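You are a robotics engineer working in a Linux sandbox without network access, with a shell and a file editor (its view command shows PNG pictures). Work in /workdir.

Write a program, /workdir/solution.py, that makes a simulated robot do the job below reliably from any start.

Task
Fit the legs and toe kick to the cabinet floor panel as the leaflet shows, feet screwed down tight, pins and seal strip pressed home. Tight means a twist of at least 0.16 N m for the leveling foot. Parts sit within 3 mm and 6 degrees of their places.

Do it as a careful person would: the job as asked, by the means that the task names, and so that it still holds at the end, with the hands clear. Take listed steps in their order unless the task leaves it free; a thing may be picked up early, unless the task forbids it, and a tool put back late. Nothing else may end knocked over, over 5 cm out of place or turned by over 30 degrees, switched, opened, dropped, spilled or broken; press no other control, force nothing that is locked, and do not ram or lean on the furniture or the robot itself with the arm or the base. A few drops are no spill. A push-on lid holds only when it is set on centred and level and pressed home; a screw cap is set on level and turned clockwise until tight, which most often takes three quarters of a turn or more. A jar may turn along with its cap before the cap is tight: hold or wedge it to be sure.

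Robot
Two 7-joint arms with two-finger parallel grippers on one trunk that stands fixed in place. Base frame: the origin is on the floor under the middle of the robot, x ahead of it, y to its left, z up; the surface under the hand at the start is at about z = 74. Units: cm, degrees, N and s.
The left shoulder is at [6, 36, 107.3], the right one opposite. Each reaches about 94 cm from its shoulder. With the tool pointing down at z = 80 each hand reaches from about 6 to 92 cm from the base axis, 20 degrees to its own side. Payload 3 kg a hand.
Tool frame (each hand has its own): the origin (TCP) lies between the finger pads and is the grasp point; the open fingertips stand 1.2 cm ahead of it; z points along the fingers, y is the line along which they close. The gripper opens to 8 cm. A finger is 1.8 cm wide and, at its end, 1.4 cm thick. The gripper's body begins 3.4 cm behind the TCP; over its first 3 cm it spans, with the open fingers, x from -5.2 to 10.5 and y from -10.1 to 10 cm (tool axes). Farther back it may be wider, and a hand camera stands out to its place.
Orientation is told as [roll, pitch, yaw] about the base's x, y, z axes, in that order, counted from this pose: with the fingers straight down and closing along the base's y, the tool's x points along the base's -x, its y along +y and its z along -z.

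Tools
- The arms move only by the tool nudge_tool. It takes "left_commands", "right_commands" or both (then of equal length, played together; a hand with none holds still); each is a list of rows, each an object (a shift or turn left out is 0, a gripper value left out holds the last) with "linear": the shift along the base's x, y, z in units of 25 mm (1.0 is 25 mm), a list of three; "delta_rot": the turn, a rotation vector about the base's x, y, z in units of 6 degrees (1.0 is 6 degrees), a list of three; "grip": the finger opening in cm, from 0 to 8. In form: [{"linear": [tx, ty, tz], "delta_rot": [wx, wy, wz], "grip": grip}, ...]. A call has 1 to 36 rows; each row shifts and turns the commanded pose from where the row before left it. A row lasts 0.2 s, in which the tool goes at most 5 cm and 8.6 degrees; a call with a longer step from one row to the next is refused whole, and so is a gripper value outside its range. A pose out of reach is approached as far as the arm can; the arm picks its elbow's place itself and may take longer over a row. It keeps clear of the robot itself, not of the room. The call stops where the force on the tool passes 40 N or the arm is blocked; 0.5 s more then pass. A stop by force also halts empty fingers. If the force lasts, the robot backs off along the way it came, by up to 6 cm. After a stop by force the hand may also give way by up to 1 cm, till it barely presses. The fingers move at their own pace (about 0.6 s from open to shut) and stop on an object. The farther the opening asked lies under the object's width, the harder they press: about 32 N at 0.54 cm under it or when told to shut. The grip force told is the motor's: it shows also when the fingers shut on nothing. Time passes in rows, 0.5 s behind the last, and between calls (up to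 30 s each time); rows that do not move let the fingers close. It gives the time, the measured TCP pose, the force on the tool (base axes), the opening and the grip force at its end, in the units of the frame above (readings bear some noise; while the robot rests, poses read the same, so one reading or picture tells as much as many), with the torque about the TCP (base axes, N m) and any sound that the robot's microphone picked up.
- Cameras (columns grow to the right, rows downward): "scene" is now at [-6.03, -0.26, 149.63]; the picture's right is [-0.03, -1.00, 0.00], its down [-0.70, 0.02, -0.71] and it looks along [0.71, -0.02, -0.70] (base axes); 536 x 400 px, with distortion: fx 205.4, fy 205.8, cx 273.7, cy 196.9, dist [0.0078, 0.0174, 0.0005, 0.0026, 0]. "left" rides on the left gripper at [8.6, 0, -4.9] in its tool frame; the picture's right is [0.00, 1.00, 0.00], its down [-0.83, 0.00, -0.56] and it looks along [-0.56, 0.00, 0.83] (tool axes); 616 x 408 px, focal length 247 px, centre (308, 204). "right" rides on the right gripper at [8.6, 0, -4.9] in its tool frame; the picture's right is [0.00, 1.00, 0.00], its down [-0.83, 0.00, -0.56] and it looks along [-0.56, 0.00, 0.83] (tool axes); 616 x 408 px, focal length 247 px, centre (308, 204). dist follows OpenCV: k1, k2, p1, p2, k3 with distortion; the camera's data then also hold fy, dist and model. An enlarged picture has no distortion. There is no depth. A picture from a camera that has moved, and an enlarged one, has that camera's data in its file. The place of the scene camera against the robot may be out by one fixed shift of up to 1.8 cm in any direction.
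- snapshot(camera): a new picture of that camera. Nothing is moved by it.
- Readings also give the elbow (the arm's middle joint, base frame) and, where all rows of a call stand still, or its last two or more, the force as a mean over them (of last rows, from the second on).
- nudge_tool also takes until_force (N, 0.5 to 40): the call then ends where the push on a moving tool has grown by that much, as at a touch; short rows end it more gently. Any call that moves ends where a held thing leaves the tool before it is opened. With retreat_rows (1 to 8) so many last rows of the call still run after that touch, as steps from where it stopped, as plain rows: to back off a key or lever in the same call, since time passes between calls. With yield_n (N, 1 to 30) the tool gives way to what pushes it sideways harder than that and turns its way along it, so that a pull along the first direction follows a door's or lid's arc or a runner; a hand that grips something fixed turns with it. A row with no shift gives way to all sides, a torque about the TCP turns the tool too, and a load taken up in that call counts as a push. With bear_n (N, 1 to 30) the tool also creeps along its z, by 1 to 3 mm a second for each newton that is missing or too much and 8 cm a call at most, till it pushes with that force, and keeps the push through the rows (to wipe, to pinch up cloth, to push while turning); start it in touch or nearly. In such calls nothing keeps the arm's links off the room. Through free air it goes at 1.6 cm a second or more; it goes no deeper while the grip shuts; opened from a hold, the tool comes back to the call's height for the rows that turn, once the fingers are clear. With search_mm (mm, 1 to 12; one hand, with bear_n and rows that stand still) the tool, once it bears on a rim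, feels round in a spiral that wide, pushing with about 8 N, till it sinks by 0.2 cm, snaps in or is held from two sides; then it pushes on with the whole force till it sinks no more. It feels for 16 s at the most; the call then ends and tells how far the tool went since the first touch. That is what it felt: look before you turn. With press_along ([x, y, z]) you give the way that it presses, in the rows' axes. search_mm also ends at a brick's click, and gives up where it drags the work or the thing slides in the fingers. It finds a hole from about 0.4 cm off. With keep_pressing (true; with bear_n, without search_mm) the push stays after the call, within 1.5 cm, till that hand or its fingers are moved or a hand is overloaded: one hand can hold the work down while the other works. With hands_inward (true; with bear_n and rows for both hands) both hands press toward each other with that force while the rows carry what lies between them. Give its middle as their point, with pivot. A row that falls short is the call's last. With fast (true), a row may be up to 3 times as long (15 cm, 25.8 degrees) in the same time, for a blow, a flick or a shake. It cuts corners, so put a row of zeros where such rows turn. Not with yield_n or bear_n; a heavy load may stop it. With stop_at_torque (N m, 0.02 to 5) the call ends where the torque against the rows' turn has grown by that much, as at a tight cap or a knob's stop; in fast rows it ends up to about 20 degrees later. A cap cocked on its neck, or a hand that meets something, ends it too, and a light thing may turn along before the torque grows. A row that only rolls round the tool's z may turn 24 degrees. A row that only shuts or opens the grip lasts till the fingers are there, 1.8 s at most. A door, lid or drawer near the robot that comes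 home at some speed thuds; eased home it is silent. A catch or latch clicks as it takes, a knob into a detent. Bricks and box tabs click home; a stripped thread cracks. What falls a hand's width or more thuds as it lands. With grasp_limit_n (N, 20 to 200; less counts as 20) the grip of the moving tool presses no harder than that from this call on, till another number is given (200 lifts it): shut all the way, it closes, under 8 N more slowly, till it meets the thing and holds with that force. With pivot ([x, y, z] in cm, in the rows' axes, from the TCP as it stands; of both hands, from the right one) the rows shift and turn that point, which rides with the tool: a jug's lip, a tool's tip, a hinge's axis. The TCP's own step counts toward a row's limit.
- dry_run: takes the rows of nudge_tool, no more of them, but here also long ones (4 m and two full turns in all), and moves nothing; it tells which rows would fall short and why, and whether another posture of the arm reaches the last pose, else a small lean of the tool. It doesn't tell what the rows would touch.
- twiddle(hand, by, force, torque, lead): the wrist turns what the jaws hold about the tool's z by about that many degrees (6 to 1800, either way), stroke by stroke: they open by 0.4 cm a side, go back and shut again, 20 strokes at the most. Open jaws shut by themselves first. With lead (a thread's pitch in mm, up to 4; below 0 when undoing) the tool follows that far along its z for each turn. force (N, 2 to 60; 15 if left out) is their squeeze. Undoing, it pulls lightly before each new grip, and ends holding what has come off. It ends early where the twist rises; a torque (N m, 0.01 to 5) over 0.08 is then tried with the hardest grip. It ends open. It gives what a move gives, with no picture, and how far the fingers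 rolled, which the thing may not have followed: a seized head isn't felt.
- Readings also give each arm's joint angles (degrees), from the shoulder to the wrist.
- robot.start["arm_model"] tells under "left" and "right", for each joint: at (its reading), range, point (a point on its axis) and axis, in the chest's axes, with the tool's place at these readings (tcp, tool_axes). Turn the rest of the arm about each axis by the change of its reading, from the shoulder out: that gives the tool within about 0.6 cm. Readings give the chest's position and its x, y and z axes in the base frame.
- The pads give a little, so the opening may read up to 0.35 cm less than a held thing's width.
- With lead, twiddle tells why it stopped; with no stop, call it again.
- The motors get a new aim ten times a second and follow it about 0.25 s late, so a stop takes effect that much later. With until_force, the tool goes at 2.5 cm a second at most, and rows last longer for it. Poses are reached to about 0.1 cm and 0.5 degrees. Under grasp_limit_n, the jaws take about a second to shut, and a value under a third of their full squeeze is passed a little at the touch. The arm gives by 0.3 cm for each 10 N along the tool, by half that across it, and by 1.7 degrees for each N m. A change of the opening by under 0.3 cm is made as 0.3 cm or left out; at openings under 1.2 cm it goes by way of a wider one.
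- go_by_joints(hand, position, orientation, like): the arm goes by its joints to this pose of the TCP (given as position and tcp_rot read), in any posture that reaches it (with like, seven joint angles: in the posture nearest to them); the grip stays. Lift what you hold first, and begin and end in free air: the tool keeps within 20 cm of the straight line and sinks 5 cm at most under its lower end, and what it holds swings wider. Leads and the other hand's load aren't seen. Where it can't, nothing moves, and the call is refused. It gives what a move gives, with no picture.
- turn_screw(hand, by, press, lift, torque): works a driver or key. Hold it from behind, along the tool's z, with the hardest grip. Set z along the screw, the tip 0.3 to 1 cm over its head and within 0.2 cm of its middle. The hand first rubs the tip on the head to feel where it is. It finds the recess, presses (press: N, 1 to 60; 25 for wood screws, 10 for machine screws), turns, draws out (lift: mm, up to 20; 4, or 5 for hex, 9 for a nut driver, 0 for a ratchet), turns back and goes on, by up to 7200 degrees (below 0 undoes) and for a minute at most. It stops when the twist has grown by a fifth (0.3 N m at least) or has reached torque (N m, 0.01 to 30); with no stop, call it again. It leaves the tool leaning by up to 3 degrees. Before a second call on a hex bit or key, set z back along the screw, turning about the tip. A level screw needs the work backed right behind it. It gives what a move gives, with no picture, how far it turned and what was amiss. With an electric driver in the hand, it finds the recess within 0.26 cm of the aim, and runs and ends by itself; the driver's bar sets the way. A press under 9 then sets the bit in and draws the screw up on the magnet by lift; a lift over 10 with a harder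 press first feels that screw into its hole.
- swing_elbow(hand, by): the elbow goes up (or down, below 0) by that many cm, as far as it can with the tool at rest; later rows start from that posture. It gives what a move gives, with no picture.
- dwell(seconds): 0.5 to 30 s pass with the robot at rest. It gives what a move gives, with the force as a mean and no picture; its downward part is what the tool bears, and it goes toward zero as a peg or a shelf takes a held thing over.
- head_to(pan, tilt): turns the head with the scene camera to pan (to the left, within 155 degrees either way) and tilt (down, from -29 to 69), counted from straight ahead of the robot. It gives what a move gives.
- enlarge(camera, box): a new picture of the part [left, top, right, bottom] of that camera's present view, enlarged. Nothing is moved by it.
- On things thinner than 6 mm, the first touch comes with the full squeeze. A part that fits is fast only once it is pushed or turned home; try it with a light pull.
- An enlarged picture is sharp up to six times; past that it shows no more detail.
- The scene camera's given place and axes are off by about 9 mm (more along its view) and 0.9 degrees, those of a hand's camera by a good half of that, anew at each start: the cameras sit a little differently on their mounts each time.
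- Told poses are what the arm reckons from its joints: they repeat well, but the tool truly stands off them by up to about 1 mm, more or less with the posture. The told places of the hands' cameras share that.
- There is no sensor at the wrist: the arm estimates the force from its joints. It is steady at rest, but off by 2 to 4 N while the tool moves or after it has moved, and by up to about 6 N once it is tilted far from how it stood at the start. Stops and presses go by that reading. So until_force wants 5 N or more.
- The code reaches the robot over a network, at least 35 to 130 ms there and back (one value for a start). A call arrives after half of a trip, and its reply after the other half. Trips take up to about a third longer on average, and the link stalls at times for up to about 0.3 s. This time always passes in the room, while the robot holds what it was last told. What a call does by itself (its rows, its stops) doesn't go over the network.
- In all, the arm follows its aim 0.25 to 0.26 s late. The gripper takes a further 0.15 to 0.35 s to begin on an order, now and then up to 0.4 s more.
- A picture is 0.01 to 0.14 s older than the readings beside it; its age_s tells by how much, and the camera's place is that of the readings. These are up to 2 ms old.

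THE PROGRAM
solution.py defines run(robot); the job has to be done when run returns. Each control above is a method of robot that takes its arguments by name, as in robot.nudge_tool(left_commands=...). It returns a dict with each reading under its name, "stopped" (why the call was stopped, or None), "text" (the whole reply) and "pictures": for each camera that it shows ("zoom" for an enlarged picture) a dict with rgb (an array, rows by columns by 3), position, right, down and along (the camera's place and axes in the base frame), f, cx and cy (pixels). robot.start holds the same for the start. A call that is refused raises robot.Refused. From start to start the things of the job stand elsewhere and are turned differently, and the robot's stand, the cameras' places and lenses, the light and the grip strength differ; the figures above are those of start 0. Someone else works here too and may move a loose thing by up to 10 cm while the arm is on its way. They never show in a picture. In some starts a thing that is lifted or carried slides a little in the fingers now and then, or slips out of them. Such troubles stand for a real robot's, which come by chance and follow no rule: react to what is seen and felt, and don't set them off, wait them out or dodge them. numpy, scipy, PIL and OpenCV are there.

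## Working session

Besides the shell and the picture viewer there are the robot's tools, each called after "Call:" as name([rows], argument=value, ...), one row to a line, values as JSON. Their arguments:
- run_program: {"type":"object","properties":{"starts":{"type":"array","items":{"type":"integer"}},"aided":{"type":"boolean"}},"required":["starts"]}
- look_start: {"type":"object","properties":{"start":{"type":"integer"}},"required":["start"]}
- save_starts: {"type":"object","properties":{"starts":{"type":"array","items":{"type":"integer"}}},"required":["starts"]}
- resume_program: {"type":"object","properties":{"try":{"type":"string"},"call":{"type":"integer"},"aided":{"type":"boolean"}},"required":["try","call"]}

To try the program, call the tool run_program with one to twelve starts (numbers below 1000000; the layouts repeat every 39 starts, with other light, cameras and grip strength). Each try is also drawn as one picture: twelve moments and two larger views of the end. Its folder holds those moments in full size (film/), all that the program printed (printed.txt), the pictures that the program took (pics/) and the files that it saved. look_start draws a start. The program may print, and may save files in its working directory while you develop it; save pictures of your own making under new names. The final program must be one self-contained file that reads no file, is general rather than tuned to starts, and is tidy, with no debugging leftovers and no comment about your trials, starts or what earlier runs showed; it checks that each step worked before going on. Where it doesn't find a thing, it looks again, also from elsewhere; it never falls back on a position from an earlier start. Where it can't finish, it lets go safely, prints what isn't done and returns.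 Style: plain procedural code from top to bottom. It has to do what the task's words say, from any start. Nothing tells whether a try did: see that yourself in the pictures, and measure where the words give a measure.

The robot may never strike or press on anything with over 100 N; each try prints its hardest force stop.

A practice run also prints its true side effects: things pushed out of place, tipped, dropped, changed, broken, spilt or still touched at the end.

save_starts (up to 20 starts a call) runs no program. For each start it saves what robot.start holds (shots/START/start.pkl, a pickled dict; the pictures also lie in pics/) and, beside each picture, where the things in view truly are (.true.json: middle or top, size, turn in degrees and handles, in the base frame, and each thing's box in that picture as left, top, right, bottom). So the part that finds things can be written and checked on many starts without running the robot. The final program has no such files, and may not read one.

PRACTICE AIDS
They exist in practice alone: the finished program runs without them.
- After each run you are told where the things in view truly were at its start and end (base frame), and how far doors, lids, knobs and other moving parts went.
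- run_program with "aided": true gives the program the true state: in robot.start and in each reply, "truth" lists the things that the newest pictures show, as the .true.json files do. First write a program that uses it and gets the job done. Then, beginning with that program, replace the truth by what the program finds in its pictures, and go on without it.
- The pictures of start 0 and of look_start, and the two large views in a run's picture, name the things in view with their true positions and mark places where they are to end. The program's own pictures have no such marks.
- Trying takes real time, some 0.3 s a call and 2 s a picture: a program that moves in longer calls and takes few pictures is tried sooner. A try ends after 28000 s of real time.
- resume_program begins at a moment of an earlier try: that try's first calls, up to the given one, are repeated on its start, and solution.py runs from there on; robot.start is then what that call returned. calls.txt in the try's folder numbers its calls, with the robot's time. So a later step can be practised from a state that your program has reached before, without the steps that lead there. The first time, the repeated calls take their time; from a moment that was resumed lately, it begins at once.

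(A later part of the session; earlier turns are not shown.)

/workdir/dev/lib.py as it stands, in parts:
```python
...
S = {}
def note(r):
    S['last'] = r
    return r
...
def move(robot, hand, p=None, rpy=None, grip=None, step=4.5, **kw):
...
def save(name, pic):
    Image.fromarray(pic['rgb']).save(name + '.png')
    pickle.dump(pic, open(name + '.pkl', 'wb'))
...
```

View /tmp/m.png

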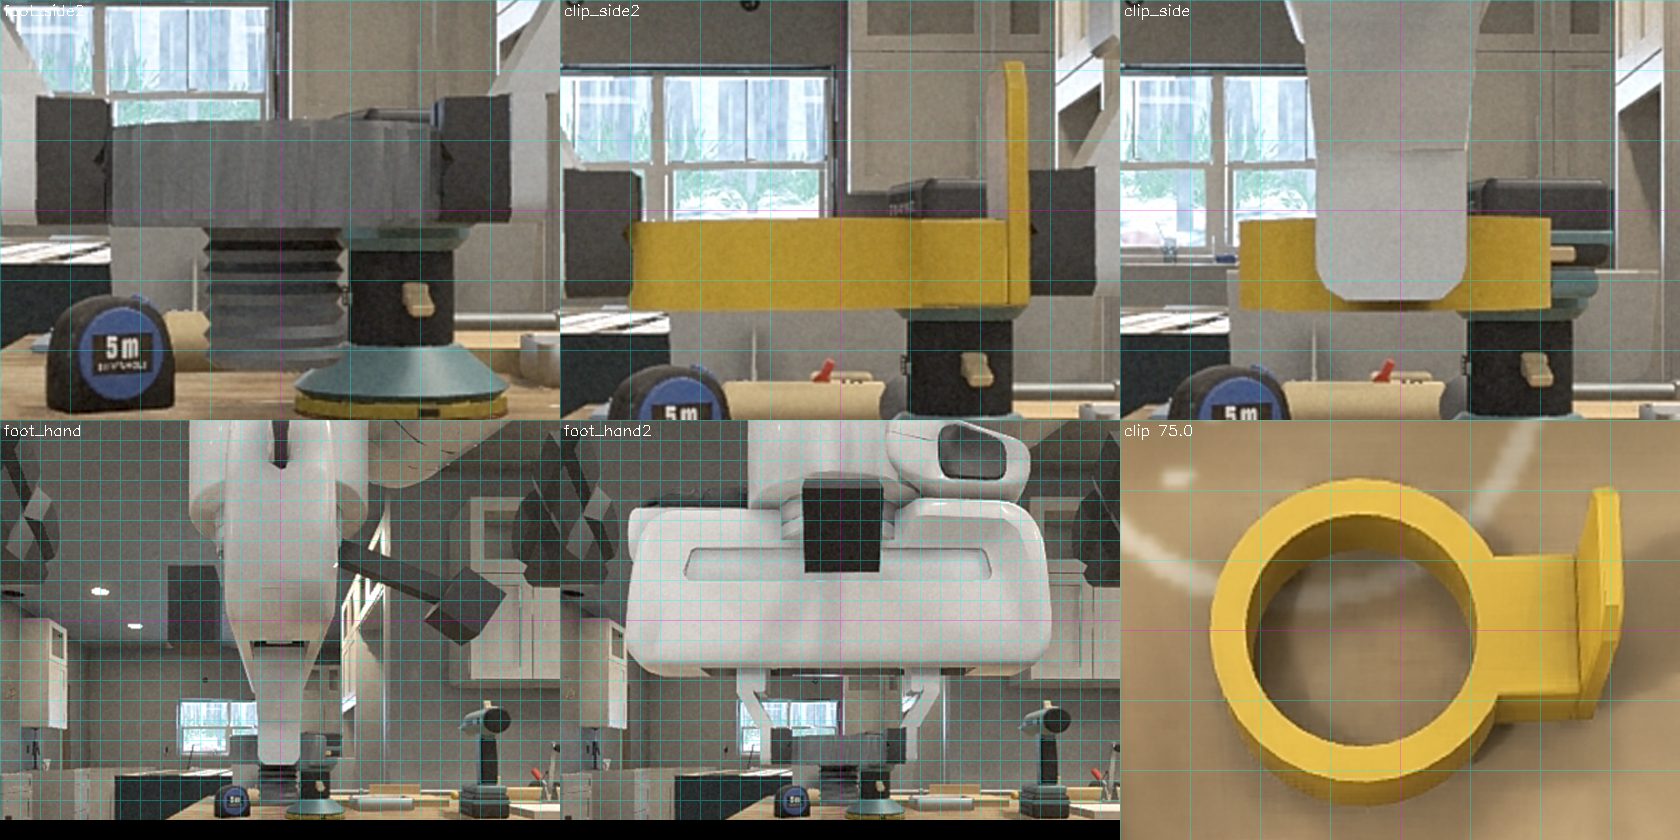

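View /tmp/m2.png

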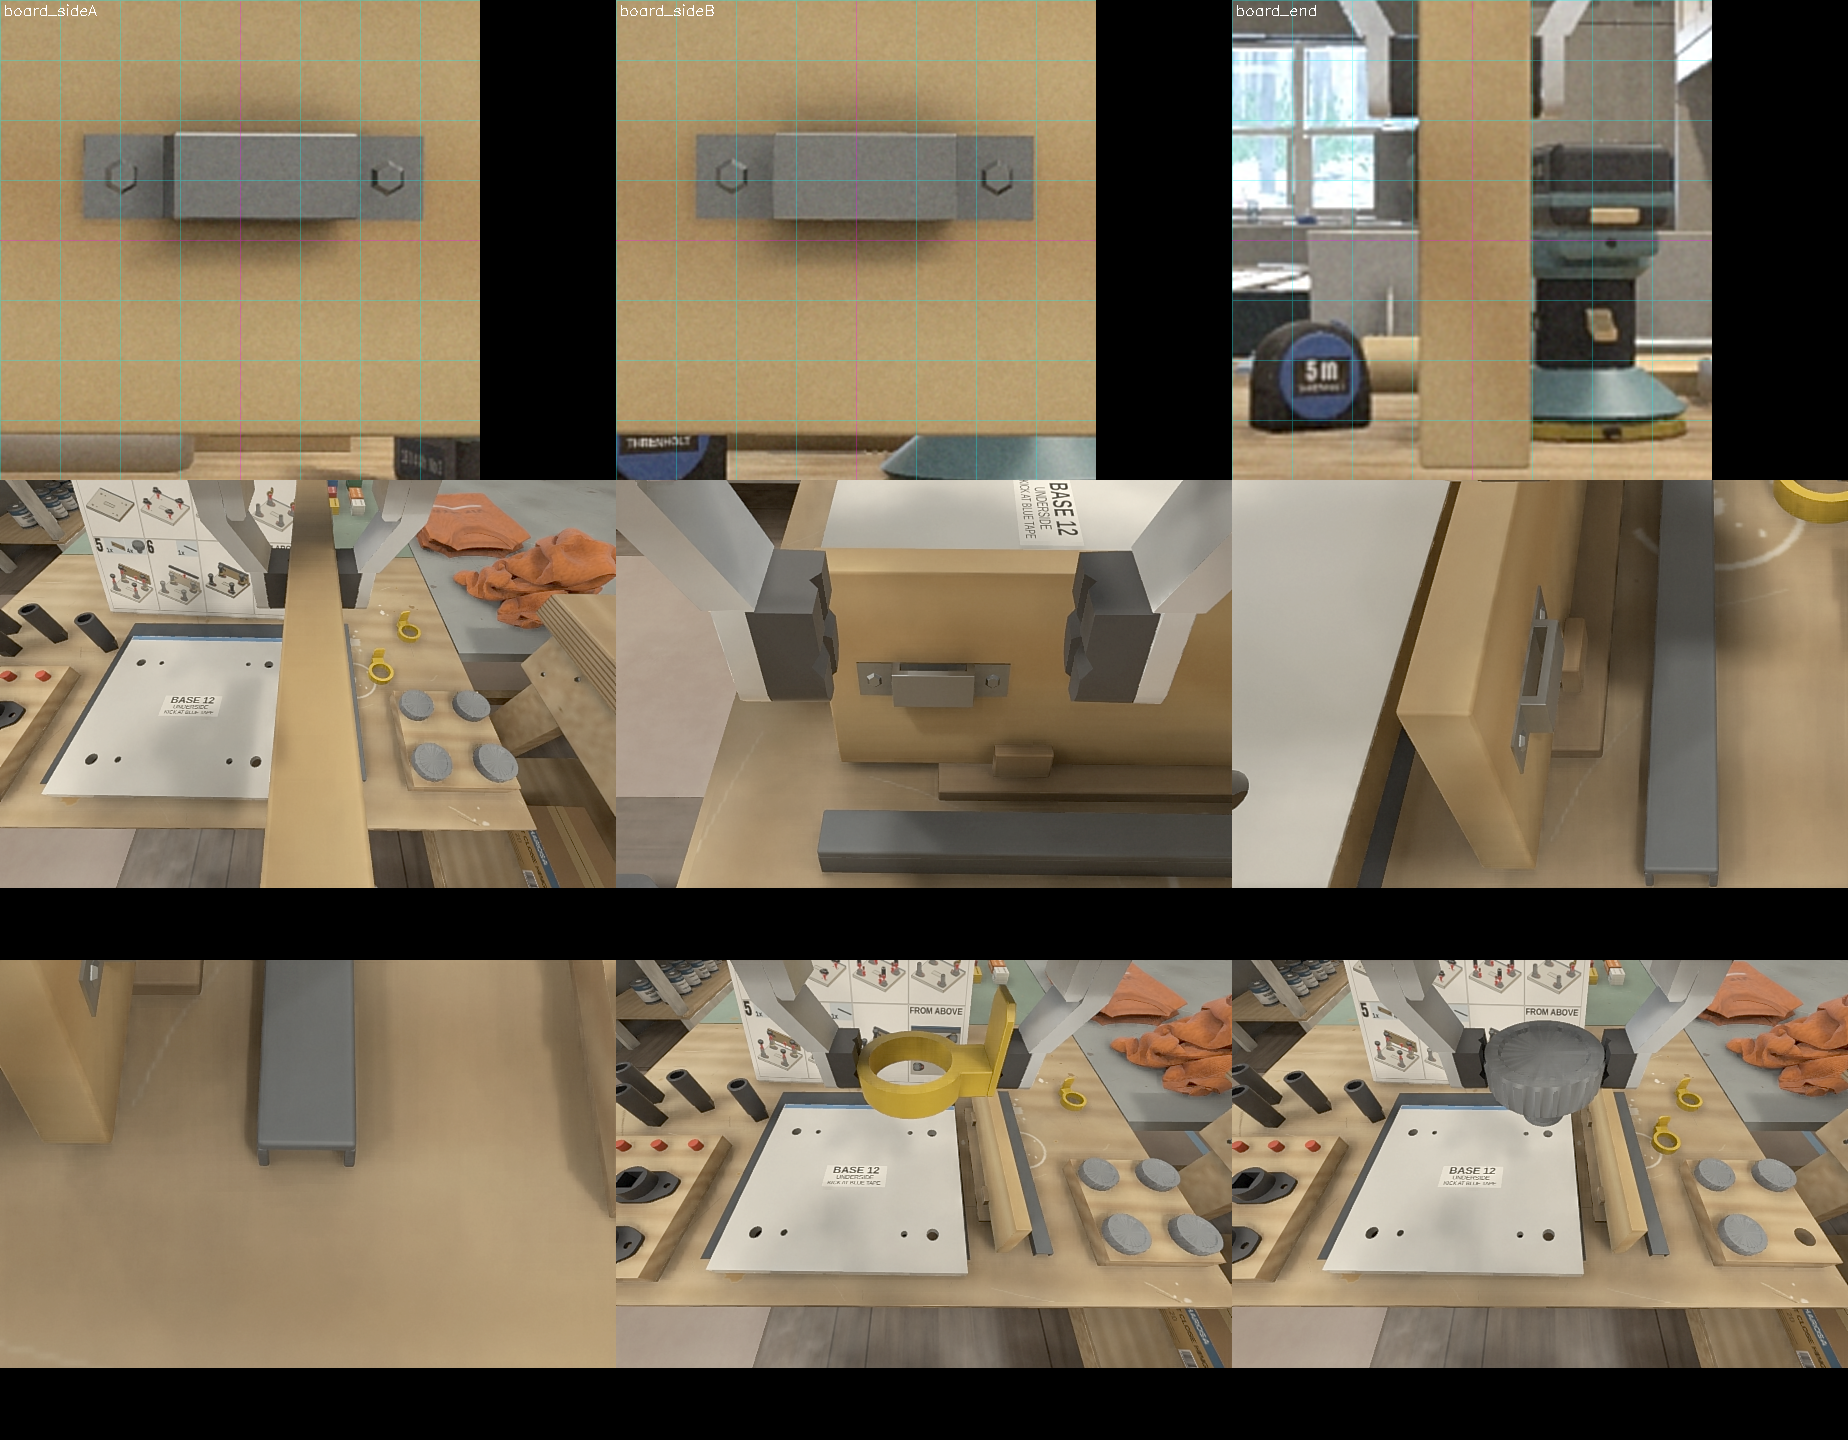

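```bash
cd /workdir
cat dev/lib.py > solution.py; cat >> solution.py <<'EOF'
def tr(robot, hand):
    r = robot.snapshot(camera=hand)
    return r['truth'], r['pictures'][hand]
def near(T, name, p):
    c = [t for t in T if t['name'] == name]
    return min(c, key=lambda t: np.linalg.norm(np.array(t['centre'][:2]) - p[:2])) if c else None
def run(robot):
    note(robot.start)
    T0 = robot.start['truth']
    move(robot, 'right', [58, -38, 100], [0, 0, 0])
    k = 0
    jobs = [('left', t) for t in T0 if t['name'] in ('leg socket', 'locking pin', 'cabinet leg') and np.hypot(t['centre'][0] - 6, t['centre'][1] - 36) < 79]
    jobs += [('right', t) for t in T0 if t['name'] == 'leveling foot' and t['centre'][1] < -39]
    for hand, t in jobs:
        n = t['name']; k += 1
        z, w = {'leg socket': (78.6, 6), 'locking pin': (77.95, 3), 'cabinet leg': (80.4, 4.2), 'leveling foot': (77.95, 6.2)}[n]
        p = np.array(t['centre'][:2])
        for _ in range(2):
            move(robot, hand, [*p, 90], [0, 0, 0], grip=w)
            T, pic = tr(robot, hand)
            t2 = near(T, n, np.array(t['centre']))
            if t2 is None: break
            d = np.linalg.norm(np.array(t2['centre']) - t['centre'])
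            if d > 0.4: print('MOVED', n, t['centre'], t2['centre'], t2['yaw'], S['last']['time'])
            t = t2; p = np.array(t['centre'][:2])
            if n == 'leg socket':
                a = np.radians(t['yaw']); p = p - 1.15 * np.array([np.cos(a), np.sin(a)])
            if d < 0.4: break
        if t2 is None: print('not seen', n); continue
        move(robot, hand, [*p, z + 3], [0, 0, 0])
        r = move(robot, hand, [*p, z], step=0.6, until_force=10)
        r = note(robot.nudge_tool(**{hand + '_commands': [{'grip': 0}]}))
        w0 = r[hand + '_opening']
        T, pic = tr(robot, hand); save('%02d_a' % k, pic)
        a = near(T, n, p); a0 = np.array(a['centre']) - r[hand + '_position']
        move(robot, hand, [*p, z + 3], step=1)
        move(robot, hand, [*p, 92])
        r = move(robot, hand, [64, 0, 92]) if hand == 'left' else move(robot, hand, [64, -10, 92])
        r = move(robot, hand, [64, 0 if hand == 'left' else -10, 88])
        r = note(robot.dwell(seconds=3))
        T, pic = tr(robot, hand); save('%02d_b' % k, pic)
        b = near(T, n, np.array(r[hand + '_position']))
        b0 = np.array(b['centre']) - r[hand + '_position'] if b else np.zeros(3)
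        print(k, n, 't', r['time'], 'open', w0, r[hand + '_opening'], r[hand + '_finger_force'], 'shift', (b0 - a0).round(2), b and b['tilt'], 'SLIP' if np.linalg.norm(b0 - a0) > 0.2 else '')
        move(robot, hand, [64, 0 if hand == 'left' else -10, 92])
        move(robot, hand, [*p, 92], [0, 0, 0])
        move(robot, hand, [*p, z + 2.5], [0, 0, 0])
        r = move(robot, hand, [*p, z], [0, 0, 0], step=0.4, until_force=8)
        if r[hand + '_opening'] < w0 - 0.3: print('LOST', n, r['time'])
        note(robot.nudge_tool(**{hand + '_commands': [{'grip': w}]}))
        move(robot, hand, [*p, 90])
EOF
```

```text
(no output)
```

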